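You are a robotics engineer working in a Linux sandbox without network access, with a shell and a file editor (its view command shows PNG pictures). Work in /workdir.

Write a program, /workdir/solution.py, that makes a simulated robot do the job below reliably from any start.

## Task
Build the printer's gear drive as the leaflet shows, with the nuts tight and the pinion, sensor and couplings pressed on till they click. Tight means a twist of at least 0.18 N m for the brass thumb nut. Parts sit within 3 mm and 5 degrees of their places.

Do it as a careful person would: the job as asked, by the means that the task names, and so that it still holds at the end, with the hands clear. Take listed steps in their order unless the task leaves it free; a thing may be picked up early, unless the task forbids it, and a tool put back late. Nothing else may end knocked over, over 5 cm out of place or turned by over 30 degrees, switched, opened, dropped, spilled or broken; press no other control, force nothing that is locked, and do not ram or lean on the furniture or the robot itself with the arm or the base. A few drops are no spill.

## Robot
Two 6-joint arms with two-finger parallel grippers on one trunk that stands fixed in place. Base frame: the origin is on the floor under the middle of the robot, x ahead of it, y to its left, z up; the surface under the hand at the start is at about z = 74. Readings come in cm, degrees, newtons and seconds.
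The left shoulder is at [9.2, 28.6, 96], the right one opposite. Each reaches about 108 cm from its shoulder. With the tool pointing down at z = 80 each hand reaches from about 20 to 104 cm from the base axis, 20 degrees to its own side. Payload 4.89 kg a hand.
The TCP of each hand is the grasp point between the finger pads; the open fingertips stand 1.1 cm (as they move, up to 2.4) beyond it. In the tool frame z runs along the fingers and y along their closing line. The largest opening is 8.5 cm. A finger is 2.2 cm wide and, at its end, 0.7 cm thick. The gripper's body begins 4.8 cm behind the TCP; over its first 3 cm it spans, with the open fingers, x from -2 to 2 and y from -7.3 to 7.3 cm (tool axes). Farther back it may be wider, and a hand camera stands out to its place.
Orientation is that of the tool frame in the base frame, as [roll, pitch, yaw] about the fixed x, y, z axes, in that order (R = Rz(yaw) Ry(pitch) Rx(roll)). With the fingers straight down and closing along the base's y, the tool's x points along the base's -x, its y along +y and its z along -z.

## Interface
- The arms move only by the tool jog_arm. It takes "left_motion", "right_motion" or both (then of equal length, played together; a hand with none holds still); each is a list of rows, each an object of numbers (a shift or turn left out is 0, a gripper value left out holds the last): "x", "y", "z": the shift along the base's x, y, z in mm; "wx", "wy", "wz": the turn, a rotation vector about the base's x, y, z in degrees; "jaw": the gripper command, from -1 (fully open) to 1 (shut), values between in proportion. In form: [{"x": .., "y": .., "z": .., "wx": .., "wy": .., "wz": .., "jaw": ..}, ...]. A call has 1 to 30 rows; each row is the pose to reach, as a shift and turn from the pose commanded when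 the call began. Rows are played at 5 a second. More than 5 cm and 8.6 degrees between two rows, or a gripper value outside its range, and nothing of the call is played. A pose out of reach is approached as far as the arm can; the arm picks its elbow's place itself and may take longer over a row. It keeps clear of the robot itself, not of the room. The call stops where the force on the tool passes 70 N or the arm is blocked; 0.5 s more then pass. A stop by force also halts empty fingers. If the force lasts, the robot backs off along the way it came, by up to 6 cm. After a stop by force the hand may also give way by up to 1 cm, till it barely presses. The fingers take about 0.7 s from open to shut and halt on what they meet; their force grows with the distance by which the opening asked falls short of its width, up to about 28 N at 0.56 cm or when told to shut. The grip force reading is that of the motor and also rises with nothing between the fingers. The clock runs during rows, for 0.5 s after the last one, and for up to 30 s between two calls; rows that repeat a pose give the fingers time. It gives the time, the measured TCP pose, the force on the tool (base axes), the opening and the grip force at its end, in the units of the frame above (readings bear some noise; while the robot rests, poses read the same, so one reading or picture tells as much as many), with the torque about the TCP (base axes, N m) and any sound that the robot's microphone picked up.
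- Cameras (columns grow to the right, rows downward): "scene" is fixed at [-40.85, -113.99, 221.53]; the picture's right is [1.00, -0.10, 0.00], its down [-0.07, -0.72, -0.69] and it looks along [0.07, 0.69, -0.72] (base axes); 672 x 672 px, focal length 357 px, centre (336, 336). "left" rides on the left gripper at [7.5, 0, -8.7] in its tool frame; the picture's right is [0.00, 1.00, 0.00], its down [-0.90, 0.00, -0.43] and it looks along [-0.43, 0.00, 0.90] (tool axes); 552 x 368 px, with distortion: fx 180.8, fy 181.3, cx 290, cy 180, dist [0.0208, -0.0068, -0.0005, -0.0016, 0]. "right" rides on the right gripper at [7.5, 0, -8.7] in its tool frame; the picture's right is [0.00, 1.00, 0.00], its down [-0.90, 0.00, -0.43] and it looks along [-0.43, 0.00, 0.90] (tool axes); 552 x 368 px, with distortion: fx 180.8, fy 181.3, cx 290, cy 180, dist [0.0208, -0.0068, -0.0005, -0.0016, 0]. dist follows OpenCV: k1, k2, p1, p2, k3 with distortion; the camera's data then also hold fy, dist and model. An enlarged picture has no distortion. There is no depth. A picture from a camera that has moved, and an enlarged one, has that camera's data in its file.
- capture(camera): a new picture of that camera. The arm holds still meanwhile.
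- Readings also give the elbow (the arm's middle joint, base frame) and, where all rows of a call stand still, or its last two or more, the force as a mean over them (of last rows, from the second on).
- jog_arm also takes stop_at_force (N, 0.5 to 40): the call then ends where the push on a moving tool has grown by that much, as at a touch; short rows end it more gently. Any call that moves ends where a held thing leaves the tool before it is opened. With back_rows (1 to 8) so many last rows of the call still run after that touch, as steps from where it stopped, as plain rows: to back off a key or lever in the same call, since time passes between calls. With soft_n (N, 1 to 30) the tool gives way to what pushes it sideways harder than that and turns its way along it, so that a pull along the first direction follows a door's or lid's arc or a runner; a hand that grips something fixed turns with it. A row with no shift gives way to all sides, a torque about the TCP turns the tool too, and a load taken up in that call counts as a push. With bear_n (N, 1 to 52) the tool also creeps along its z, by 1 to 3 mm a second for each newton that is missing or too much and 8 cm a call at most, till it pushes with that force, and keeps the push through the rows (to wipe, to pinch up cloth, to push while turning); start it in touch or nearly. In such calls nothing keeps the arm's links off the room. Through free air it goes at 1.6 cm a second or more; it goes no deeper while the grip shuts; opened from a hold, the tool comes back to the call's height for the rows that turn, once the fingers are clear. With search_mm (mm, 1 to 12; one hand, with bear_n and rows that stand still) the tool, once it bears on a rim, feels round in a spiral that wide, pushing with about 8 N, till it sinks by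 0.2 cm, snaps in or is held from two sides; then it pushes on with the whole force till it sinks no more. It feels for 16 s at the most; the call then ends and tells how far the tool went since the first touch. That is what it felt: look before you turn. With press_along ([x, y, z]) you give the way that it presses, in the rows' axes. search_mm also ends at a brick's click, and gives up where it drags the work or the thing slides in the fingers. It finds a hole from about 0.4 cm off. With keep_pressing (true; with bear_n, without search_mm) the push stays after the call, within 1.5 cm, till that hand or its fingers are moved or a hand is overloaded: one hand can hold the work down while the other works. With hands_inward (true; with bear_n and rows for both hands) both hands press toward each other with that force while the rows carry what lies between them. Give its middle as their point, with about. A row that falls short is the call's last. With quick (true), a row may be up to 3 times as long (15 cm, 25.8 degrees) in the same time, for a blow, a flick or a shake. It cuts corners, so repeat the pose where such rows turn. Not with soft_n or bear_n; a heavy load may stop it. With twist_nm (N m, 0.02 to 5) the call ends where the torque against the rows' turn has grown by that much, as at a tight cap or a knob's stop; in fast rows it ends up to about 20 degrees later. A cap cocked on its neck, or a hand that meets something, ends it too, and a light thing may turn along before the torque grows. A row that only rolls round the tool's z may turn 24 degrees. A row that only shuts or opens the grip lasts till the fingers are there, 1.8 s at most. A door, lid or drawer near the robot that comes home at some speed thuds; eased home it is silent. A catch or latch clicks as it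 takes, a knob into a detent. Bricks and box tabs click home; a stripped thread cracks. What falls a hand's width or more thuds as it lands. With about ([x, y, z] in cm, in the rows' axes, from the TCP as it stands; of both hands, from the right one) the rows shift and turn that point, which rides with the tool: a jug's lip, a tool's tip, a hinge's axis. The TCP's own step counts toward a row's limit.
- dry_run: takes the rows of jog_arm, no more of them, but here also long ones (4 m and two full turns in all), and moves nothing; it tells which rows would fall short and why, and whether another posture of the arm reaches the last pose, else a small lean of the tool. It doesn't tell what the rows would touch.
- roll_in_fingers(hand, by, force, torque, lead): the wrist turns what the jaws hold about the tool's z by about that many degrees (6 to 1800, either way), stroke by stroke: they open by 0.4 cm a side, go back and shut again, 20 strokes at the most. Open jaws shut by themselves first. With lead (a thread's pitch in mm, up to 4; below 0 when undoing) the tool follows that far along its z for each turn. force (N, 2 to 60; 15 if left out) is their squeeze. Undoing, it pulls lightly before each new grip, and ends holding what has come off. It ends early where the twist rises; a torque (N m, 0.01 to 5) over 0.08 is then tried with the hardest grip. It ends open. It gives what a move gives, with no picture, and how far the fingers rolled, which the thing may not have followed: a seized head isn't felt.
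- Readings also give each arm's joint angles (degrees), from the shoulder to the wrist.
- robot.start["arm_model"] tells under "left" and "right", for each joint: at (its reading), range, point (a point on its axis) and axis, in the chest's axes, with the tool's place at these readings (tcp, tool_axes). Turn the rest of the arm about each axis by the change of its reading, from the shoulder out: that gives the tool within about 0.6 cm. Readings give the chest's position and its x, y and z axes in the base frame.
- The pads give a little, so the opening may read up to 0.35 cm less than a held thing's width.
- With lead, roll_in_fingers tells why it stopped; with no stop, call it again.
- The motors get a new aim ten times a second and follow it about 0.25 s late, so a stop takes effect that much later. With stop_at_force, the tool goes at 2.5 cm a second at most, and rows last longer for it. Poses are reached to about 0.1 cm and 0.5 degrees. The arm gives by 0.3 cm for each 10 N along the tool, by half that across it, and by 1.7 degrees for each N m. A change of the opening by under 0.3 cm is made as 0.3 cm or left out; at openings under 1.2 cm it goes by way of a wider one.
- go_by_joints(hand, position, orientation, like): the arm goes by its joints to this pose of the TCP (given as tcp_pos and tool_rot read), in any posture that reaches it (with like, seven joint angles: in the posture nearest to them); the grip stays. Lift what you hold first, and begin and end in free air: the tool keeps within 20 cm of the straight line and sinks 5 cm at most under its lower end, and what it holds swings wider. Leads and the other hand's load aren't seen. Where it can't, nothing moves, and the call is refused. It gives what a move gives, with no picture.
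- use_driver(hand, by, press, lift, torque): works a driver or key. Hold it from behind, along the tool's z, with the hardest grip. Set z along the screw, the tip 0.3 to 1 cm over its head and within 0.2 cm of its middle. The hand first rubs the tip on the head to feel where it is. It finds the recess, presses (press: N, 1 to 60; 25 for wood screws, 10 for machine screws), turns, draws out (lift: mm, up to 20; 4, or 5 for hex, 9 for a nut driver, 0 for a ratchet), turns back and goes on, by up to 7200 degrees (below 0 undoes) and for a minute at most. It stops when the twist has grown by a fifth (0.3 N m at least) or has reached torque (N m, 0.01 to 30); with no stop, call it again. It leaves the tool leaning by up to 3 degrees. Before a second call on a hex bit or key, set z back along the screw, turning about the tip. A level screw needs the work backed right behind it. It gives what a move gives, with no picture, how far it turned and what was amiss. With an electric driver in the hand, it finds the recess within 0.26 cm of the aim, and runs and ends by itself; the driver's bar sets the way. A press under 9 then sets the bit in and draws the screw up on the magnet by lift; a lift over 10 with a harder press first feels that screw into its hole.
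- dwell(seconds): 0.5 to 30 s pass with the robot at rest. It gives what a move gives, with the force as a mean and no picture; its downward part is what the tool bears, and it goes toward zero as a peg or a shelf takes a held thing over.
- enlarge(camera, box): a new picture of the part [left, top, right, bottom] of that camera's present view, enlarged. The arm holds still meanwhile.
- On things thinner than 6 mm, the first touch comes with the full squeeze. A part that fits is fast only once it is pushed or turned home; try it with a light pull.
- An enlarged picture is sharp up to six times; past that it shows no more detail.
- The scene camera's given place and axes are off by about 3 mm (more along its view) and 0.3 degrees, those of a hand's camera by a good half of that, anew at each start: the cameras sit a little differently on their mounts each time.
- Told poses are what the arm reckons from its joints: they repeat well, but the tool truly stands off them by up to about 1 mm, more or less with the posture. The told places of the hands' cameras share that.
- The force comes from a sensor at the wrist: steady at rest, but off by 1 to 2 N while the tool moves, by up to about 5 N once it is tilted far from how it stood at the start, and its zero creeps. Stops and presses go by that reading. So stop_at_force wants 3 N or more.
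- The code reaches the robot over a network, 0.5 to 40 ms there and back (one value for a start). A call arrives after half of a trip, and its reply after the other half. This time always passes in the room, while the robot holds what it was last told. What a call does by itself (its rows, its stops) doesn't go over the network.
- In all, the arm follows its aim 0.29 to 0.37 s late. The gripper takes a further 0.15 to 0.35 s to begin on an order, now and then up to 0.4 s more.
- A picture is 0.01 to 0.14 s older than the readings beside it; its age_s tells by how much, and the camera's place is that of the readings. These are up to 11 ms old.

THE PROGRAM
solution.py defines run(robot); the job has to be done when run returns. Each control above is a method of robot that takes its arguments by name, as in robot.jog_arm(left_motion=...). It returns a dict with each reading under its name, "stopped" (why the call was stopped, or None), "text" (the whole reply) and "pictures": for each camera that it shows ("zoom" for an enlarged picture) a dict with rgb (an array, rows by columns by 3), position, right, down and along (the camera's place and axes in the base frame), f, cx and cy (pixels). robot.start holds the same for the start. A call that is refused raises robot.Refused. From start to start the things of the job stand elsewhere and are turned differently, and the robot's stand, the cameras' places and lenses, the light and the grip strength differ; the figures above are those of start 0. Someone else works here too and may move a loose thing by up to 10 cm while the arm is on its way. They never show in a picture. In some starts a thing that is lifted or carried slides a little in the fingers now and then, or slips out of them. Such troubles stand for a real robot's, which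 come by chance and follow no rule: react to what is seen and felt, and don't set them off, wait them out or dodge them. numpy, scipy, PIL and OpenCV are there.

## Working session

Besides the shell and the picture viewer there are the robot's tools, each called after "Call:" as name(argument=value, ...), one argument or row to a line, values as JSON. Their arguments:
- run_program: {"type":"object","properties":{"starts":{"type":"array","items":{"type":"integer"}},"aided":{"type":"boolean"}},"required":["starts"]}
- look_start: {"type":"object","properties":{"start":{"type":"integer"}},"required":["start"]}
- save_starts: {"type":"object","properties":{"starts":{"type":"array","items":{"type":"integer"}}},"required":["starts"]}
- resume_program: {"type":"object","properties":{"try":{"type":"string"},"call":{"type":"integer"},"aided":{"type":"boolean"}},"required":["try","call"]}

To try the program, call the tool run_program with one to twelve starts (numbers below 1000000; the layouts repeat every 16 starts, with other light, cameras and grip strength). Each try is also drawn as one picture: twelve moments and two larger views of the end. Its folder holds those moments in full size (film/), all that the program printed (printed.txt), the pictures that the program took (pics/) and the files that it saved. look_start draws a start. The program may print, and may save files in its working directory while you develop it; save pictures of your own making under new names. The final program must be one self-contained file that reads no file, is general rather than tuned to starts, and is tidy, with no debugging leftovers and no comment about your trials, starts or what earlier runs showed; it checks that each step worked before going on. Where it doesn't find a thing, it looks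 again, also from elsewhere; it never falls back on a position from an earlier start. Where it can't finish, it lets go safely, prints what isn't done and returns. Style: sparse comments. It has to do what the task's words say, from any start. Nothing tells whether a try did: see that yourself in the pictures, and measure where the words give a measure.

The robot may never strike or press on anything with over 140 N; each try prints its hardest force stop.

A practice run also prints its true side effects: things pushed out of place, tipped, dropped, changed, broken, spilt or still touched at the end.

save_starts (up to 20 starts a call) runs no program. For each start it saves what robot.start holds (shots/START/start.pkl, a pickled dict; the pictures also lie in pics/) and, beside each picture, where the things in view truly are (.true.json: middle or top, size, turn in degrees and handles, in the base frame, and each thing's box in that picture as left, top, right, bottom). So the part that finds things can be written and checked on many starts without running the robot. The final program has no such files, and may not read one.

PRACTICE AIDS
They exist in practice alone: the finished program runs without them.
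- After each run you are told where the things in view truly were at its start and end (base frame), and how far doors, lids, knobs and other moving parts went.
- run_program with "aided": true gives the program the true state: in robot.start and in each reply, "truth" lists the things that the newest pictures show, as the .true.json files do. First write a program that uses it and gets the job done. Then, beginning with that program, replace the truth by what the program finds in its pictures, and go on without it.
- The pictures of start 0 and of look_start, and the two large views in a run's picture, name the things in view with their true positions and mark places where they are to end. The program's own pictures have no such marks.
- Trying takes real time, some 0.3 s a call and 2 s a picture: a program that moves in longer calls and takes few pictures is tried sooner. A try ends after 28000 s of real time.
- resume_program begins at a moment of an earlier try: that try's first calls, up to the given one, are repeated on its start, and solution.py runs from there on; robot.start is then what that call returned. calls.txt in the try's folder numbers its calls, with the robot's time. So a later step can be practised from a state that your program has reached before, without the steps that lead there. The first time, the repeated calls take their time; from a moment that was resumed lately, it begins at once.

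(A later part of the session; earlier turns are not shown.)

```bash
cd /workdir && cat src/c_see.py src/d_hand.py
```

```text
# Colours are log(red / green) and log(blue / green), less those of the wooden top; a third figure is log brightness.
WOOD, BOARD_TONE, PLATE_TONE = (0.18, -0.3, 4.8), (-0.25, 0.34, -0.13), (-0.15, 0.23, 0.15)
COLOURS = [("grey", -0.15, 0.25), ("yellow", -0.02, -0.46), ("yellow", 0.1, -0.8), ("wood", 0, 0), ("wood", 0.05, -0.1),
           ("board", -0.25, 0.34), ("board", -0.3, 0.4), ("blue", -0.52, 0.63), ("purple", 0.08, 0.72), ("red", 0.55, 0.16),
           ("green", -0.57, -0.27), ("orange", 0.37, -0.22), ("orange", 0.45, -0.65), ("teal", -0.89, 0.23)]


class View:
    """An enlarged picture with its camera's pose (axes: right, down, along)."""

    def __init__(self, picture, T, covers=()):
        self.rgb, self.T, self.covers = picture["rgb"], T, list(covers)
        self.f, self.centre = picture["f"], np.array([picture["cx"], picture["cy"]]) - 0.5
        self.size = np.array(self.rgb.shape[1::-1])
        self.blurs = {}

    @property
    def eye(self):
        return self.T[:3, 3]

    def project(self, points):
        d = (points - self.eye) @ self.T[:3, :3]
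        return d[..., :2] / np.maximum(d[..., 2:], 0.1) * self.f + self.centre

    def scale(self, point):
        return self.f / max((point - self.eye) @ self.T[:3, 2], 1.0)

    def inside(self, pixels, border=2):
        return ((pixels > border) & (pixels < self.size - 1 - border)).all(-1)

    def ground(self, pixels, z):
        d = (np.asarray(pixels, float) - self.centre) / self.f
        rays = np.concatenate([d, np.ones_like(d[..., :1])], -1) @ self.T[:3, :3].T
        return self.eye + rays * (z - self.eye[2]) / np.minimum(rays[..., 2:], -0.02)

    def blurred(self, blur):
        level = max(0, int(round(2 * np.log2(max(blur, 0.1) / 0.8))))
        if level not in self.blurs:
            self.blurs[level] = cv2.GaussianBlur(self.rgb.astype(np.float32), (0, 0), 0.8 * 2 ** (level / 2))
        return self.blurs[level]

    def sample(self, pixels, blur):
        return cv2.remap(self.blurred(blur), pixels.astype(np.float32), None, cv2.INTER_LINEAR, borderMode=cv2.BORDER_REPLICATE)

    def paint(self, bodies, grow=0.0):
        mask = np.zeros(self.size[::-1], np.uint8)
        for body in bodies:
            rim = int(2 * grow * min(self.scale(body.middle), 60))
            for solid in body.shape.solids:
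                pixels = self.project(apply(body.T, solid.corners()))
                hull = cv2.convexHull(np.clip(pixels, -2e4, 2e4).round().astype(np.int32))
                cv2.fillConvexPoly(mask, hull, 1)
                if rim:
                    cv2.polylines(mask, [hull], True, 1, rim)
        return mask > 0

    def classify(self, surfaces=()):
        """Names each pixel's colour, with the picture balanced on the surfaces that should show, wood by default."""
        logs = np.log(cv2.GaussianBlur(self.rgb.astype(np.float32), (0, 0), 1.0) + 4)
        tone = logs @ np.array([[1, 0, 0.33], [-1, -1, 0.34], [0, 1, 0.33]], np.float32)
        off = tone.copy()
        for body, expected in surfaces:
            mask = self.paint([body])
            off[mask] = tone[mask] - expected
        off, shift = off[::6, ::6].reshape(-1, 3), np.array(WOOD)
        for reach in (0.2, 0.14, 0.1, 0.07, 0.05):
            near = np.linalg.norm(off[:, :2] - shift[:2], axis=1) < reach
            if near.sum() > 30:
                shift = np.median(off[near], axis=0)
        u, v, self.light = np.moveaxis(tone - shift.astype(np.float32), 2, 0)
        self.labels = np.argmin([np.hypot(u - a, v - b) for _, a, b in COLOURS], axis=0).astype(np.uint8)
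        glare = self.rgb[..., :2].min(2) > 232
        self.labels[glare] = self.rgb[..., 2][glare] < 195

    def mask(self, colour):
        return np.array([name == colour for name, _, _ in COLOURS])[self.labels]


def match_edges(body, view, spread, covers=()):
    """For each shown edge point: its place, the direction across it, the way to the picture's edge, and how much that tells."""
    points, along, toothed = body.edges(view.eye, list(covers) + view.covers)
    pixels = view.project(points)
    keep = view.inside(pixels, 4)
    points, along, toothed, pixels = points[keep], along[keep], toothed[keep], pixels[keep]
    across = unit(np.cross(along, points - view.eye))
    per_cm = (view.project(points + 0.01 * across) - pixels) * 100
    tangent = unit(view.project(points + 0.01 * along) - pixels)
    per_cm -= tangent * (per_cm * tangent).sum(1, keepdims=True)
    way, strength = np.zeros(len(points)), np.zeros(len(points))
    scale = view.scale(body.middle)
    for group, least in ((~toothed, 0.8 / scale), (toothed, max(0.8 / scale, 0.07))):
        if not group.any():
            continue
        blur = max(spread / 3, least)
        wide = max(spread, 1.5 * blur)
        steps = np.arange(-12, 13) * wide / 5
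        line = pixels[group, None] + steps[:, None] * per_cm[group, None]
        colours = view.sample(line, blur * scale)
        slope = np.linalg.norm(colours[:, 2:] - colours[:, :-2], axis=2) / (0.4 * wide) * max(blur, 1.3 / scale)
        steps = steps[1:-1]
        contrast = slope / (colours[:, 1:-1].mean(2) + 15)
        worth = contrast / (contrast + 0.1) * np.exp(-0.5 * (steps / wide) ** 2)
        worth[:, 1:-1] *= (slope[:, 1:-1] >= slope[:, 2:]) & (slope[:, 1:-1] >= slope[:, :-2])
        best = worth[:, 1:-1].argmax(1) + 1
        rows = np.arange(len(best))
        a, b, c = slope[rows, best - 1], slope[rows, best], slope[rows, best + 1]
        way[group] = steps[best] + np.clip(0.5 * (a - c) / np.minimum(a - 2 * b + c, -1e-6), -0.5, 0.5) * wide / 5
        strength[group] = (worth[rows, best] > 0) / (1 + (0.04 / (contrast[rows, best] + 1e-6)) ** 2)
        if group is not toothed:
            cross = np.stack([unit(per_cm[group]), -unit(per_cm[group]), tangent[group], -tangent[group]], 1)
            round_it = view.sample((pixels[group] + way[group, None] * per_cm[group])[:, None] + cross, blur * scale)
            over, beside = ((round_it[:, ::2] - round_it[:, 1::2]) ** 2).sum(2).T
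            strength[group] *= over / (over + 4 * beside + 1e-6)
    slack = np.where(toothed, max(spread, 0.1), max(spread, 1.2 / scale))
    return points, across, way, strength, slack, np.where(toothed, 0.4, 1.0)


COARSE = (0.4, 0.3, 0.2, 0.14, 0.1, 0.07, 0.05, 0.035, 0.025)
FINE = COARSE[3:]


def edge_rows(body, view, spread, covers):
    points, across, way, strength, slack, _ = match_edges(body, view, spread, covers)
    weight = np.sqrt(strength / (1 + (2 * way / slack) ** 2)) / slack / 4
    return points, across * weight[:, None], way * weight


def fit(body, views, leeway, spreads=COARSE, covers=(), axes=np.eye(3)):
    """The body moved onto the pictures' edges. Leeway: expected error about (degrees) and along (cm) the axes."""
    stiff = np.kron(np.eye(2), axes.T) / np.r_[np.radians(leeway[:3]), leeway[3:]][:, None]
    body, moved = Body(body.shape, body.T), np.zeros(6)
    for spread in spreads:
        rows, gaps = [stiff], [-stiff @ moved]
        for view in views:
            points, across, way = edge_rows(body, view, spread, covers)
            rows.append(np.c_[np.cross(points - body.middle, across), across])
            gaps.append(way)
        step = np.linalg.lstsq(np.concatenate(rows), np.concatenate(gaps), rcond=None)[0]
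        body.T = nudged(body.T, step, body.middle)
        moved += step
    return body


def edge_score(body, views, covers=(), spread=0.04):
    """The share of the body's edges that the pictures show."""
    way, strength, slack, weight = np.concatenate([match_edges(body, view, spread, covers)[2:] for view in views], axis=1)
    return (weight * strength * np.exp(-0.5 * (way / slack) ** 2)).sum() / max(weight.sum(), 30)


def calibrate(frame, views):
    """The frame's place at its known height and the camera's error on its mount that together suit all the views."""
    frame, error, moved = Body(frame.shape, frame.T), np.eye(4), np.zeros(12)
    stiff = 1 / np.r_[np.radians([0.05, 0.05, 10]), 2, 2, 0.005, np.radians([0.15] * 3), [0.25] * 3]
    for spread in COARSE + COARSE[-1:]:
        rows, gaps = [np.diag(stiff)], [-stiff * moved]
        for view in views:
            points, across, way = edge_rows(frame, view, spread, ())
            R = view.T[:3, :3]
            rows.append(np.c_[np.cross(points - frame.middle, across), across, -np.cross(points - view.eye, across) @ R, -across @ R])
            gaps.append(way)
        step = np.linalg.lstsq(np.concatenate(rows), np.concatenate(gaps), rcond=None)[0]
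        frame.T = nudged(frame.T, step[:6], frame.T[:3, 3])
        change = nudged(np.eye(4), step[6:], np.zeros(3))
        error, moved = error @ change, moved + step
        for view in views:
            view.T = view.T @ change
    return frame, error


DOWN = np.diag([-1.0, 1.0, -1.0])
MOUNT = pose(turn(Y, -25.45) @ turn(Z, 90), (7.5, 0, -8.7))


def tip_reach(width):
    """How far the fingertips stand beyond the TCP: they swing out on their links as they shut."""
    return 1.1 + 0.935 * (np.sqrt(5.715 ** 2 - (width / 2 - 0.49) ** 2) - 4.3)


def finger_blocks(width):
    tip, w = tip_reach(width), width / 2
    return [block for s in (-1, 1) for block in (Block(-1.1, 1.1, s * w, s * (w + 0.7), tip - 3.8, tip),
                                                 Block(-0.8, 0.8, s * (w + 0.7), s * (w + 1.35), tip - 3.8, tip - 0.6))]


def link_blocks(width):
    tip, w = tip_reach(width), width / 2
    return [block for s in (-1, 1) for block in (Block(-1.4, 1.4, s * w, s * (w + 3.0), tip - 5.6, tip - 3.8),
                                                 Block(-1.9, 1.9, s * min(w, 1.5), s * (6.2 + 0.26 * w), -7.8, tip - 5.6))]


PALM = [Block(-2, 2, -4.3, 4.3, -8.5, -4.8), Rod(3.9, -19, -8.3), Block(-5.8, -3.7, -1.8, 1.8, -11.4, -7.4),
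        Block(3.7, 9.6, -2.2, 2.2, -11.8, -7.6)]


class Hand:
    def __init__(self, robot, side):
        self.robot, self.side = robot, side
        self.sign = 1 if side == "left" else -1
        model = robot.start["arm_model"][side]
        used = [i for i, axis in enumerate(model["axis"]) if any(axis)]
        points, axes = np.array(model["point"])[used], unit(np.array(model["axis"])[used])
        self.shoulder = points[0] + robot.start["chest position"]
        self.upper, self.fore = (np.linalg.norm(np.cross(points[i + 1] - points[i], axes[1])) for i in (1, 2))
        self.aside = (points[4] - points[0]) @ axes[1]
        self.neck = abs((points[5] - points[4]) @ axes[4])
        self.length = abs((model["tcp"] - points[4]) @ axes[5])
        self.mount, self.offset = MOUNT, np.zeros(3)
        self.note(robot.start)

    def note(self, reply):
        def get(name):
            return np.array(reply[f"{self.side}_{name}"])

        self.T = pose(Rotation.from_euler("xyz", get("tool_rot"), degrees=True).as_matrix(), get("tcp_pos") + self.offset)
        self.width, self.clicked = float(get("width")), bool(re.search("heard:.*(snap|click)", reply["text"]))
        return reply

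    def posture(self, T):
        """For tool poses: the elbow's bend, the wrist's side lean and roll, and the middles of the wrist's housings."""
        x, z = T[..., :3, 0], T[..., :3, 2]
        wrist = T[..., :3, 3] - self.length * z - self.shoulder
        heading = np.arctan2(wrist[..., 1], wrist[..., 0]) - np.arcsin(self.aside / np.hypot(wrist[..., 0], wrist[..., 1]))
        across = np.stack([-np.sin(heading), np.cos(heading), 0 * heading], -1)
        neck = unit(np.cross(z, across))
        knuckle = wrist - self.neck * neck
        span = dot(knuckle, knuckle) - self.aside ** 2
        bend = np.arccos(np.clip((span - self.upper ** 2 - self.fore ** 2) / (2 * self.upper * self.fore), -1, 1))
        roll = np.arctan2(-dot(x, np.cross(z, neck)), -dot(x, neck))
        housings = np.stack([wrist, knuckle, knuckle - self.aside * across], -2) + self.shoulder
        return np.degrees(bend), 90 - angle(z, across), np.degrees(roll), housings

    def strain(self, T):
        """0 for an easy pose, more toward the arm's limits, infinite past them."""
        bend, lean, roll, _ = self.posture(T)
        fine = (bend > 22) & (bend < 140) & (abs(lean) < 58) & (abs(roll) < 165) & (self.sign * T[..., 1, 3] > -26)
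        return np.where(fine, np.maximum(0, 40 - bend) / 18 + (roll / 180) ** 2, np.inf)

    def between(self, start, end, step):
        """Poses along the straight way, with the wrist rolling within its range."""
        way, sweep = end[:3, 3] - start[:3, 3], rotvec(swing(start[:3, 2], end[:3, 2]))
        first, last = self.posture(np.array([start, end]))[2]

        def at(share):
            T = pose(turn(sweep, share) @ start[:3, :3], start[:3, 3] + share * way)
            return T @ pose(turn(Z, first + share * (last - first) - self.posture(T)[2]))

        n = max(1, int(np.ceil(np.linalg.norm(way) / step)))
        while True:
            poses = [at(share) for share in np.linspace(0, 1, n + 1)]
            most = turned(np.array(poses[1:]), np.array(poses[:-1])).max()
            if most < 8:
                return poses[1:]
            n = int(np.ceil(n * most / 7.8))

    def jog(self, poses, width=None, **options):
        jaw = {} if width is None else {"jaw": float(np.clip(1 - width / 4.27, -1, 1))}
        rows = []
        for T in poses:
            change = np.r_[10 * (T[:3, 3] - self.T[:3, 3]), rotvec(T[:3, :3] @ self.T[:3, :3].T)]
            rows.append(dict(zip(("x", "y", "z", "wx", "wy", "wz"), change.round(3).tolist()), **jaw))
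        return self.note(self.robot.jog_arm(**{self.side + "_motion": rows}, **options))

    def move(self, *stops, width=None, step=4.0, **options):
        """Goes straight from pose to pose; false if something stopped it."""
        poses = [T for start, end in zip((self.T,) + stops, stops) for T in self.between(start, end, step) + [end]]
        while poses:
            n = sum(1 for _ in itertools.takewhile(lambda T: turned(T, self.T) < 165, poses[:30]))
            if self.jog(poses[:n], width, **options)["stopped"] or not self.at(poses[n - 1]):
                return False
            poses = poses[n:]
        return True

    def at(self, T):
        return np.linalg.norm((T - self.T)[:3, 3]) < 0.6 and turned(T, self.T) < 3

    def grip(self, width):
        self.jog([self.T] * 2, width)

    def look(self, point, span):
        """An enlarged picture that shows about span cm round the point."""
        d = apply(inv(self.T @ self.mount), point)
        lens = self.robot.start["pictures"][self.side]
        size = np.array(lens["rgb"].shape[1::-1])
        depth = max(d[2], 1.0)
        half = np.clip(lens["f"] * span / depth * np.linalg.norm(d) / depth / size[1], 1 / 6, 1) * size / 2
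        middle = np.clip(d[:2] / depth * lens["f"] + [lens["cx"], lens["cy"]], half, size - half)
        reply = self.robot.enlarge(camera=self.side, box=np.r_[middle - half, middle + half].round().astype(int).tolist())
        if f"{self.side}_tcp_pos" in reply:
            self.note(reply)
        gripper = Body(Shape(finger_blocks(self.width) + link_blocks(self.width) + PALM[:1]), self.T)
        return View(reply["pictures"]["zoom"], self.T @ self.mount, [gripper])
```

```bash
cd /workdir && cat src/e_scene.py
```

```text
def find_sheets(views, colour, z, half_x, half_y, turns, backed=False):
    """The likeliest poses of a rectangle of this colour with something else round it, from a map of the top."""
    cell = 0.5
    xs, ys = np.arange(35, 130, cell), np.arange(-75, 75, cell)
    points = np.stack(np.meshgrid(xs, ys, [z], indexing="ij"), -1)[:, :, 0]
    votes, count = np.zeros((2,) + points.shape[:2], np.float32)
    for view in views:
        value = view.mask(colour) - 1.0 * view.mask("wood") - 0.5 * (view.mask("board") & (colour != "board"))
        shown = ~view.paint(view.covers, 0.3)
        pixels = view.project(points).astype(np.float32)
        votes += cv2.remap((value * shown).astype(np.float32), pixels, None, cv2.INTER_LINEAR)
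        count += cv2.remap(shown.astype(np.float32), pixels, None, cv2.INTER_LINEAR)
    votes /= np.maximum(count, 1)
    steps = np.arange(-48, 49) * cell
    grid = np.stack(np.meshgrid(steps, steps, [0], indexing="ij"), -1)[:, :, 0]
    found = []
    for degrees in turns:
        x, y, _ = np.moveaxis(grid @ turn(Z, degrees), 2, 0)
        out = np.maximum(abs(x) - half_x, abs(y) - half_y)
        kernel = (np.clip(-2 * out / cell, -1, 1) * (out < 2) * ~(backed & (x > half_x))).astype(np.float32)
        worth = cv2.filter2D(votes, -1, kernel / abs(kernel).sum(), borderType=cv2.BORDER_CONSTANT)
        for _ in range(2):
            _, best, _, (j, i) = cv2.minMaxLoc(worth)
            found.append((best, pose(turn(Z, degrees), points[i, j])))
            cv2.circle(worth, (j, i), int(half_y / cell), -1, -1)
    found.sort(key=lambda f: -f[0])
    return [(worth, T) for i, (worth, T) in enumerate(found)
            if all(np.linalg.norm(T[:3, 3] - other[:3, 3]) > half_y for _, other in found[:i])][:2]


def fit_sheet(shapes, T, views, turns):
    """The shape and turn that suit the pictures best, with the score."""
    views = [view for view in views if view.inside(view.project(apply(T, shapes[0].corners[:8])), 0).any()]
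    leeway = (0.05, 0.05, 5, 1, 1, 0.1)
    slab = fit(Body(Shape(shapes[0].solids[:1], gap=0.5), T), views, leeway, (0.8, 0.6, 0.4, 0.3, 0.2, 0.14))
    options = [fit(Body(shape, slab.T @ pose(turn(Z, degrees))), views, leeway, FINE[:3]) for shape in shapes for degrees in turns]
    return max(((edge_score(body, views, spread=0.1) if views else 0, body) for body in options), key=lambda o: o[0])


def stencil(body, view, zoom):
    """The body's coloured outline as a small picture, its top face counting double, and that picture's corner."""
    outlines = [view.project(apply(body.T, solid.corners())) * zoom for solid in body.shape.coloured.solids]
    low = np.floor(np.concatenate(outlines).min(0))
    picture = np.zeros((np.concatenate(outlines).max(0) - low + 2).astype(int)[::-1], np.float32)
    shiny = body.shape.name == "sleeve"
    for pixels in outlines:
        cv2.fillConvexPoly(picture, cv2.convexHull(((pixels - low) * 16).astype(np.int32)), 0.5 if shiny else 1, shift=4)
    if shiny and body.axis @ unit(view.eye - body.middle) > 0.5:
        cv2.fillConvexPoly(picture, ((outlines[0][len(outlines[0]) // 2:] - low) * 16).astype(np.int32), 1.5, shift=4)
    return picture, low


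def overlap(body, view, evidence):
    """The share of the body's outline that has its colour, and how much of that colour it explains."""
    picture, low = stencil(body, view, 1.0)
    shown = cv2.warpAffine(evidence, np.c_[np.eye(2), -low], picture.shape[::-1]) * picture
    return np.maximum(shown, 0).sum() / picture.sum(), np.maximum(shown, 0.2 * shown).sum()


def polish(body, views, covers=(), leeway=(20, 20, 20, 0.6, 0.6, 0.4), axes=np.eye(3)):
    """The best fit from starts round this pose, as a part with its score."""
    def tried(T, spreads):
        moved = fit(Body(body.shape, T), views, leeway, spreads, covers, axes)
        return Part(moved, edge_score(moved, views, covers))

    best = max(tried(body.T, COARSE), tried(body.T, FINE), key=lambda part: part.score)
    tilt = 2 if body.shape.radius > 5 else 14
    for _ in range(3):
        if best.score > 0.85:
            break
        pivot = apply(best.T, body.shape.centre)
        steps = [np.r_[np.radians(tilt) * axis @ best.T[:3, :3].T, 0, 0, 0] for axis in circle(6)]
        steps += [np.r_[0, 0, 0, 0.3 * way] for way in circle(4)]
        other = max((tried(nudged(best.T, step, pivot), COARSE[2:]) for step in steps), key=lambda part: part.score)
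        if other.score < best.score + 0.02:
            break
        best = other
    return best


def settle(part, views, covers):
    """The part set square on the table or a board, if the pictures allow that."""
    R, up = part.T[:3, :3], part.T[2, :3]
    square = abs(up) < 0.14
    if not (square[2] or square[:2].all()):
        return part
    step = np.radians(rotvec(swing(R @ np.where(square, 0, up), Z)))
    body = Body(part.shape, nudged(part.T, np.r_[step, 0, 0, 0], part.middle))
    drop = min(np.array([TABLE, TABLE + 0.6]) - body.corners()[:, 2].min(), key=abs)
    resting = abs(drop) < 0.3 and (abs(up[2]) > 0.9 or not any(getattr(solid, "teeth", False) for solid in part.shape.solids))
    body.T = shifted(body.T, Z * drop * resting)
    body = fit(body, views, (0.01, 0.01, 5, 0.3, 0.3, 0.002 if resting else 0.2), FINE, covers)
    score = edge_score(body, views, covers)
    return Part(body, score) if score > part.score - 0.08 else part


class Part(Body):
    def __init__(self, body, score=1.0):
        super().__init__(body.shape, body.T)
        self.kind, self.score = body.shape, score


class Scene:
    """What is known to stand on the table."""

    def __init__(self):
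        self.frame, self.leaflet = None, None
        self.boards, self.loose, self.mounted = [], [], []

    def find_frame(self, views):
        for worth, T in find_sheets(views, "grey", PLATE, 7.2, 12.5, range(-90, 90, 4)):
            score, frame = fit_sheet([FRAME], T, views, (0, 180))
            if worth > 0.5 and score > 0.55:
                self.frame = frame
                return True
        return False

    def find_fixtures(self, views):
        sheets = find_sheets(views, "board", TABLE + 0.6, 12.5, 13.5, range(-90, 90, 4))
        self.boards = [fit_sheet(BOARDS, T, views, (0, 180))[1] for worth, T in sheets if worth > 0.4]
        worth, T = find_sheets(views, "grey", TABLE, 1.0, 21, range(-30, 31), backed=True)[0]
        if worth > 0.4:
            self.leaflet = Body(LEAFLET, T @ pose(turn(Y, LEAFLET_LEAN), -X))

    def fixtures(self):
        return [self.frame, Body(FEET, self.frame.T)] + self.boards + [self.leaflet] * bool(self.leaflet)

    def bodies(self, but=None):
        return [body for body in self.fixtures() + self.loose + self.mounted if body is not but]

    def floors(self, view, pixel):
        """The heights on which a thing seen at this pixel may rest."""
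        def over(body, z, margin):
            return body.shape.solids[0].distance(apply(inv(body.T), view.ground([pixel], z + 1)) * [1, 1, 0])[0] < margin

        floors = [TABLE + 0.6 * any(over(board, TABLE, 0.3) for board in self.boards)]
        stacked = [1.4] * bool(self.mounted) + [COVER_TOP] * any(part.kind.name == "cover" for part in self.mounted)
        return floors + [PLATE + z for z in [0] + stacked if over(self.frame, PLATE + z, 0.5)]

    def classify(self, view):
        view.classify([(board, BOARD_TONE) for board in self.boards] + [(self.frame, PLATE_TONE)] * bool(self.frame))

    def covers(self, view, body):
        """The bodies that may hide some of this one."""
        ray = unit(view.eye - body.middle)
        return [other for other in [self.frame] + self.loose + self.mounted
                if other is not body and getattr(other.shape, "name", "") != "cover"
                and np.linalg.norm(np.cross(other.middle - body.middle, ray)) < other.shape.radius + body.shape.radius]

    def evidence(self, view, colour):
        """1 where the colour shows and nothing known explains it, -1 where it doesn't show, 0 where hidden."""
        parts = self.loose + self.mounted
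        solid = [part for part in parts if part.kind.name != "cover"]
        alike = [part for part in parts if part.kind.colour == colour or colour == "grey"]
        value = np.where(view.mask(colour), 1.0, -1.0).astype(np.float32)
        value[view.paint(solid + [self.frame] * (colour == "grey")) & (value < 0)] = 0
        value[view.paint(view.covers + alike + [self.frame] * (colour == "grey") + [self.leaflet] * bool(self.leaflet), 0.2)] = 0
        return value

    def guesses(self, view, evidence, blob, kind, floor):
        """The few poses of a part on this floor whose outlines suit a patch of colour best."""
        pixel, middle = np.argwhere(blob).mean(0)[::-1], kind.coloured.middle
        radius = kind.coloured.radius * view.scale(view.ground(pixel, floor + 1))
        if not 0.25 < blob.sum() / radius ** 2 < 14:
            return []
        zoom = min(1.0, 14 / radius)
        reach = int(zoom * (2 * radius + 0.5 * np.sqrt(blob.sum())))
        origin = np.round(pixel * zoom) - reach
        patch = cv2.warpAffine(evidence, np.c_[np.eye(2) * zoom, -origin], (2 * reach, 2 * reach))
        found = []
        for family in kind.attitudes:
            height = floor - (kind.corners @ family[0][2]).min() + middle @ family[0][2]
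            tries = []
            for R in family:
                picture, low = stencil(Body(kind, pose(R, view.ground(pixel, height) - R @ middle)), view, zoom)
                if max(picture.shape) < 2 * reach:
                    _, gain, _, at = cv2.minMaxLoc(cv2.matchTemplate(patch, picture, cv2.TM_CCORR))
                    T = pose(R, view.ground(pixel + (origin + at - low) / zoom, height) - R @ middle)
                    tries.append((gain * kind.odds(R), T))
            found += sorted(tries, key=lambda t: -t[0])[:4 if kind.name == "cover" else 2]
        order = sorted(range(len(found)), key=lambda i: -found[i][0])[:5]
        return [Body(kind, T) for i, (gain, T) in enumerate(found) if gain > 0 and (i in order or T[2, 2] > 0.999 or abs(T[2, 2]) < 0.01)]

    def identify(self, view, evidence, blob, kinds):
        """The part that best explains a patch of colour, or None."""
        shade, best = np.median(view.light[blob]), (0, None)
        for kind, floor in itertools.product(kinds, self.floors(view, np.argwhere(blob).mean(0)[::-1])):
            if not kind.shade[0] < shade < kind.shade[1]:
                continue
            for body in self.guesses(view, evidence, blob, kind, floor + 0.8 * (kind.name == "cover" and floor < PLATE)):
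                covers = self.covers(view, body)
                body = fit(body, [view], (12, 12, 12, 0.5, 0.5, 0.3), COARSE[1:-2], covers)
                score = edge_score(body, [view], covers, 0.05)
                fill, gain = overlap(body, view, evidence)
                merit = gain * score ** 3 * kind.odds(body.T[:3, :3])
                if fill > 0.3 and score > kind.least_score and merit > best[0]:
                    best = merit, Part(body, score)
        return best[1]

    def scan(self, view):
        """Checks the known loose parts in a picture, and looks in it for others."""
        self.classify(view)
        hidden = view.paint(view.covers, 0.3)
        for part in list(self.loose):
            pixels = view.project(apply(part.T, part.kind.coloured.corners))
            if view.inside(pixels).all() and not hidden[tuple(pixels.astype(int).T[::-1])].any():
                covers = self.covers(view, part)
                moved = fit(part, [view], (4, 4, 4, 0.3, 0.3, 0.2), FINE[:3], covers)
                score = edge_score(moved, [view], covers, 0.05)
                if score < 0.8 * part.score:
                    self.loose.remove(part)
                elif score > part.score:
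                    part.T, part.score = moved.T, score
        scale = view.scale(view.ground(view.size / 2, TABLE + 1))
        wanted = [kind for kind in KINDS.values() if sum(part.kind is kind for part in self.mounted) < kind.count]
        for colour in sorted({kind.colour for kind in wanted}, key=lambda colour: (colour == "grey", colour)):
            tried = np.zeros(view.labels.shape, bool)
            for _ in range(12):
                evidence = self.evidence(view, colour)
                smooth = cv2.GaussianBlur(((evidence > 0) & ~tried).astype(np.float32), (0, 0), 0.2 * scale)
                _, blobs, stats, _ = cv2.connectedComponentsWithStats((smooth > 0.5).astype(np.uint8))
                areas = stats[:, cv2.CC_STAT_AREA] / scale ** 2
                areas[0] = areas[areas > 90] = 0
                if areas.max() < 0.6:
                    break
                blob = blobs == areas.argmax()
                part = self.identify(view, evidence, blob, [kind for kind in wanted if kind.colour == colour])
                self.loose += [part] * bool(part)
                tried |= view.paint([part], 0.2) if part and (view.paint([part]) & blob).any() else blob
        view.blurs.clear()

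    def examine(self, part, views):
        """The part as these close pictures show it, or None if it isn't there."""
        kind = part.kind
        self.loose = [other for other in self.loose if other is not part]
        self.scan(views[-1])
        twins = [other for other in self.loose if part.distance(other.middle[None])[0] < 0.5 or other.distance(part.middle[None])[0] < 0.5]
        self.loose = [other for other in self.loose if other not in twins]
        covers = self.covers(views[-1], part)
        starts = [other for other in twins if other.kind is kind] + [part]
        best = max((polish(start, views, covers) for start in starts), key=lambda found: found.score * kind.odds(found.T[:3, :3]) ** 0.2)
        best = settle(best, views, covers)
        there = (min(edge_score(best, [view], covers) for view in views) > max(kind.least_score, 0.7 * best.score)
                 and overlap(best, views[-1], views[-1].mask(kind.colour).astype(np.float32))[0] > 0.25)
        self.loose += [best] if there else twins
        return best if there else None

    def track_frame(self, view, covers=(), reach=1):
        """Follows the frame's shift by up to reach cm; tells how well the picture shows it there."""
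        def tried(T, spreads):
            change = T @ inv(self.frame.T)
            hiding = [Body(part.shape, change @ part.T) for part in self.mounted if part.kind.name != "cover"] + list(covers)
            frame = fit(Body(FRAME, T), [view], (0.01, 0.01, 1, 0.4, 0.4, 0.005), spreads, hiding)
            return Part(frame, edge_score(frame, [view], hiding))

        best = tried(self.frame.T, COARSE[1:])
        if best.score < 0.5:
            pivot, steps = view.ground(view.size / 2, PLATE), np.arange(-reach, reach + 0.1, reach / 2)
            starts = [nudged(self.frame.T, np.r_[0, 0, np.radians(yaw), x, y, 0], pivot) for x in steps for y in steps for yaw in (-3, 3)]
            rough = max((tried(T, COARSE[:4]) for T in starts), key=lambda found: found.score)
            best = max(best, tried(rough.T, COARSE[1:]), key=lambda found: found.score)
        if best.score > 0.45:
            self.move_frame(Body(FRAME, best.T))
        return best.score

    def move_frame(self, frame):
        change = frame.T @ inv(self.frame.T)
        self.frame = frame
        for part in self.mounted:
            part.T = change @ part.T

    def missing(self, kind):
        return kind.count - sum(part.kind is kind for part in self.loose + self.mounted)
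```

```bash
cd /workdir && cat src/f_plan.py
```

```text
JAW_GAP = 1.0
STEEPEST = 62


@functools.cache
def grasps(kind):
    """Tool poses in the part's frame whose pads lie well on it, with the widths held and the costs."""
    solids = [Rod(s.r - 0.14, s.z0, s.z1) if kind.round and s.teeth else s for s in kind.coloured.solids if not kind.round or s.sharp]
    origin = kind.coloured.middle * [1, 1, 0] * (not kind.round)
    skin = np.concatenate([s.surface(0.07) for s in solids]) - origin
    leans = [0, 7, 13, 20, 30, 38, 45, 52, 60] + [75, 90, 105, 120, 135, 150] * (kind.name != "cover")
    leans = {sign * lean for lean in leans + [180 - lean for lean in leans] * kind.reversible for sign in (1, -1)}
    found = []
    for spin, lean in itertools.product([0] if kind.round else [90, 270] if kind.name == "cover" else [0, 90], sorted(leans - {-180})):
        R = turn(Z, spin) @ turn(Y, lean) @ DOWN
        x, y, z, height = np.c_[skin @ R, skin[:, 2]][skin @ R[:, 1] > 0.2].T
        for aside in np.arange(-3.6, 3.7, 0.3):
            under, best = abs(x - aside) < 1.22, {}
            if not under.any():
                continue
            px, py, pz, ph = x[under] - aside, y[under], z[under], height[under]
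            for tip in np.arange(pz.min() + 0.4, min(pz.min() + 3.3, pz.max() + 0.3), 0.1 if abs(R[2, 2]) > 0.9 else 0.15):
                half = py[pz < tip + 0.14].max()
                touch = (py > half - 0.008) & (pz < tip - 0.05 - 0.1 * abs(R[2, 0])) & (abs(px) < 0.95)
                held, key = np.ptp(ph[touch]) if touch.any() else 0, round(half, 1)
                crest = not kind.round or any(abs(s.r - half) < 0.02 for s in solids)
                if crest and held > max(0.25, best.get(key, 0) + 0.03) and best.get(key, 0) < 1.3:
                    best[key] = held
                    cost = 1.5 * max(0, 1.1 - held) + 0.9 * abs(px[touch].mean()) + 0.5 * half
                    found.append((pose(R, origin + R @ [aside, 0, tip - tip_reach(2 * half)]), round(2 * half, 1), cost))
    return [np.array(column) for column in zip(*found)]


@functools.cache
def hull(width):
    """Points on the gripper as it shuts on this width, with the room that each needs."""
    fingers = [s.surface(0.37) for s in finger_blocks(width + JAW_GAP)] + [s.corners() for s in finger_blocks(width)[::2]]
    rest = [s.surface(1.2) for s in link_blocks(width + JAW_GAP) + PALM]
    return np.concatenate(fingers + rest), np.repeat([0, 0.5], [sum(map(len, fingers)), sum(map(len, rest))])


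def spread_out(poses, points):
    return (points @ poses[:, :3, :3].transpose(0, 2, 1) + poses[:, None, :3, 3]).reshape(-1, 3)


def tilt(poses):
    return angle(poses[..., :3, 2], -Z)


class Obstacles:
    def __init__(self, bodies):
        self.boxes = [(body, body.corners().min(0), body.corners().max(0)) for body in bodies]

    def distance(self, points, reach=2.5):
        gaps = np.full(len(points), reach)
        least, most = points.min(0) - reach, points.max(0) + reach
        for body, low, high in self.boxes:
            if (low < most).all() and (high > least).all():
                near = np.flatnonzero(((points > low - reach) & (points < high + reach)).all(1))
                if len(near):
                    gaps[near] = np.minimum(gaps[near], body.distance(points[near]) - 0.8 * (body.shape is LEAFLET))
        return gaps

    def gap(self, points, reach=2.5):
        return np.minimum(self.distance(points, reach), points[:, 2] - TABLE)

    def clearance(self, hand, poses, width, load=None):
        """The least room round the gripper, the wrist and a load (points in the tool's frame) at each pose."""
        points, room = hull(round(width, 1))
        gaps = [self.gap(spread_out(poses, points)).reshape(len(poses), -1) - room,
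                self.gap(hand.posture(poses)[3].reshape(-1, 3), 10.0).reshape(len(poses), -1) - 6.5]
        if load is not None:
            gaps.append(self.distance(spread_out(poses, load)).reshape(len(poses), -1))
        return np.concatenate(gaps, axis=1).min(1)

    def crowding(self, hand, T, width, load=None, wanted=0.3):
        gap = self.clearance(hand, T[None], width, load)[0]
        return np.inf if gap < 0.06 else 3 * max(0, wanted - gap)


def cheapest(bounds, extra, tries=300):
    """The index and cost of the least bounds[i] + extra(i), where extra is dear and never negative."""
    best = None, np.inf
    for i in np.argsort(bounds):
        if not bounds[i] < best[1] - 0.05 or tries < 0:
            break
        more = extra(i)
        if more is not None:
            best, tries = min(best, (i, bounds[i] + more), key=lambda option: option[1]), tries - 1
    return best


Goal = namedtuple("Goal", "name poses costs")
Plan = namedtuple("Plan", "cost hand T rel width goal")


def seat_goal(kind, seat):
    poses = (seat @ kind.spins[:, None] @ kind.ends).reshape(-1, 4, 4)
    return Goal("seat", poses, np.zeros(len(poses)))


def table_goal(name, part, obstacles, penalty=0.0):
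    """Poses on free table in front of the robot, to "stand" a part in or to "lay" it in."""
    kind, lean = part.shape, angle(part.axis, Z)
    spots = np.array(list(itertools.product((58, 62, 66), range(-15, 16, 5), [TABLE])))
    room = obstacles.distance(spots + Z, 10.0) - min(kind.radius, 5)
    costs = np.linalg.norm(spots - part.middle, axis=1) / 80 + abs(spots[:, 1]) / 25 + np.maximum(0, 6 - room) / 2
    chosen = np.argsort(costs)[:4]
    R = np.eye(3) if name == "stand" else turn(Y, lean if kind.round and 40 < lean < 105 else 90)
    rests = (SPINS[:, None] @ pose(R, -Z * (kind.corners @ R[2]).min()) @ kind.ends).reshape(-1, 4, 4)
    poses = np.concatenate([pose(p=spot) @ rests for spot in spots[chosen]])
    return Goal(name, poses, penalty + np.repeat(costs[chosen], len(rests)) + (1 + poses[:, 0, 2]) * (name == "lay") / 2)


def slope_cost(slopes, goal):
    return np.where(slopes < 21, (slopes / 10) ** 2, np.inf) if goal.name == "seat" else np.where(slopes < STEEPEST, slopes / 60, np.inf)


def put_pose(hand, kind, rel, width, goal, obstacles, staying=False):
    """The best tool pose, and its cost, for setting a part held at rel down at this goal."""
    poses = goal.poses @ inv(rel)
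    costs = goal.costs + slope_cost(tilt(poses), goal) + hand.strain(poses)
    costs = costs + staying * (turned(poses, hand.T) / 30 + np.linalg.norm((poses - hand.T)[:, :2, 3], axis=1) / 3)
    load = None if goal.name == "seat" else apply(rel, kind.skin)
    i, cost = cheapest(costs, lambda i: obstacles.crowding(hand, poses[i], width, load, 0.25), 24)
    return None if i is None else poses[i], cost


def plan_grasp(hands, active, part, goals, obstacles, staying=False, jitter=0.0):
    """The best way to take a part so that it can be put at one of the goals."""
    kind = part.kind
    holds, widths, costs = grasps(kind)
    poses = ((part.T @ kind.spins)[:, None] @ holds).reshape(-1, 4, 4)
    which = np.tile(np.arange(len(holds)), len(kind.spins))
    poses, which = poses[tilt(poses) < STEEPEST], which[tilt(poses) < STEEPEST]
    half = widths[which] / 2
    tips = np.stack([np.stack([np.full_like(half, x), side * (half + out), tip_reach(2 * half)], -1)
                     for x in (-1.1, 1.1) for side in (-1, 1) for out in (0, JAW_GAP / 2 + 0.7)], 1)
    room = obstacles.gap(spread_out(poses, tips), 0.5).reshape(-1, 8).min(1)
    poses, which, room = poses[room > 0.06], which[room > 0.06], room[room > 0.06]
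    tight = 3 * np.maximum(0, 0.3 - room)
    base = costs[which] + tilt(poses) / 60 + tight + jitter * np.random.random(len(poses))
    best = Plan(np.inf, *[None] * 5)
    for goal, hand in itertools.product(goals, hands):
        least = np.min([slope_cost(tilt(T @ holds), goal) for T in goal.poses[:len(kind.ends)]], axis=0) + goal.costs.min()

        @functools.cache
        def onward(b):
            return put_pose(hand, kind, inv(holds[b]), widths[b], goal, obstacles)[1] - least[b]

        def extra(i):
            if bounds[i] + onward(which[i]) < best.cost:
                return onward(which[i]) + obstacles.crowding(hand, poses[i], widths[which[i]]) - tight[i]

        bounds = base + least[which] + hand.strain(poses) + (0.5 + staying) * (hand is not active)
        bounds += (hand is active) * turned(poses, hand.T) / (40 if staying else 400)
        i, cost = cheapest(np.where(bounds < best.cost, bounds, np.inf), extra, 600)
        if cost < best.cost:
            best = Plan(cost, hand, poses[i], inv(holds[which[i]]), widths[which[i]], goal)
    return best if best.hand else None


def viewpoint(hand, point, distance, obstacles, yaws=range(-120, 121, 15), like=None):
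    """A tool pose whose camera looks down on the point, and its cost."""
    out = unit((point - hand.shoulder) * [1, 1, 0])
    poses, costs = [], []
    for lean, yaw, slant in itertools.product((0, 12, 24, 36), yaws, (0, 10, 20, 30)):
        R = turn(np.cross(out, Z), lean) @ turn(Z, yaw) @ swing(X, out) @ DOWN
        ray = R @ turn(Y, -slant) @ Z
        poses.append(pose(R, point - ray * distance - R @ MOUNT[:3, 3]))
        costs.append(angle(ray, -Z) / 20 + lean / 100)
    poses = np.array(poses)
    costs = costs + hand.strain(poses) + turned(poses, hand.T if like is None else like) / 200
    i, cost = cheapest(costs, lambda i: obstacles.crowding(hand, poses[i], 3.0, wanted=1.8))
    return None if i is None else poses[i], cost


def route(hand, goal, width, obstacles, load=None):
    """The stops of a low, clear way from the tool's pose to the goal."""
    start, best = hand.T, (-np.inf, None)
    points = np.concatenate([hull(round(width, 1))[0]] + ([] if load is None else [load]))
    far = np.linalg.norm((start - goal)[:2, 3]) > 6
    floors = [TABLE + 4.6 - (points @ T[2, :3]).min() if far else max(start[2, 3], goal[2, 3]) for T in (start, goal)]
    wanted = min(1.2, obstacles.clearance(hand, np.array([start, goal]), width, load).min() - 0.05) if not far else 1.2
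    for rise, back in sorted(itertools.product((0, 1, 2, 3.5, 5, 7, 10, 15, 22), (0, 8, 20)), key=sum):
        up, over = (shifted(T, Z * max(0, floor + rise - T[2, 3])) for T, floor in zip((start, goal), floors))
        stops = [up] + [shifted(T, -X * back) for T in (up, over) if back] + [over]
        poses = np.array([T for a, b in zip(stops, stops[1:]) for T in hand.between(a, b, 1.2)])
        bend, lean = hand.posture(poses)[:2]
        gap = obstacles.clearance(hand, poses, width, load).min() - 5 * ((bend.min() < 12) | (abs(lean).max() > 68))
        if gap > best[0]:
            best = gap, stops + [goal]
        if gap >= wanted:
            break
    stops = best[1]
    return [T for T, before in zip(stops, [start] + stops) if abs(T - before).max() > 0.01] or [goal]
```

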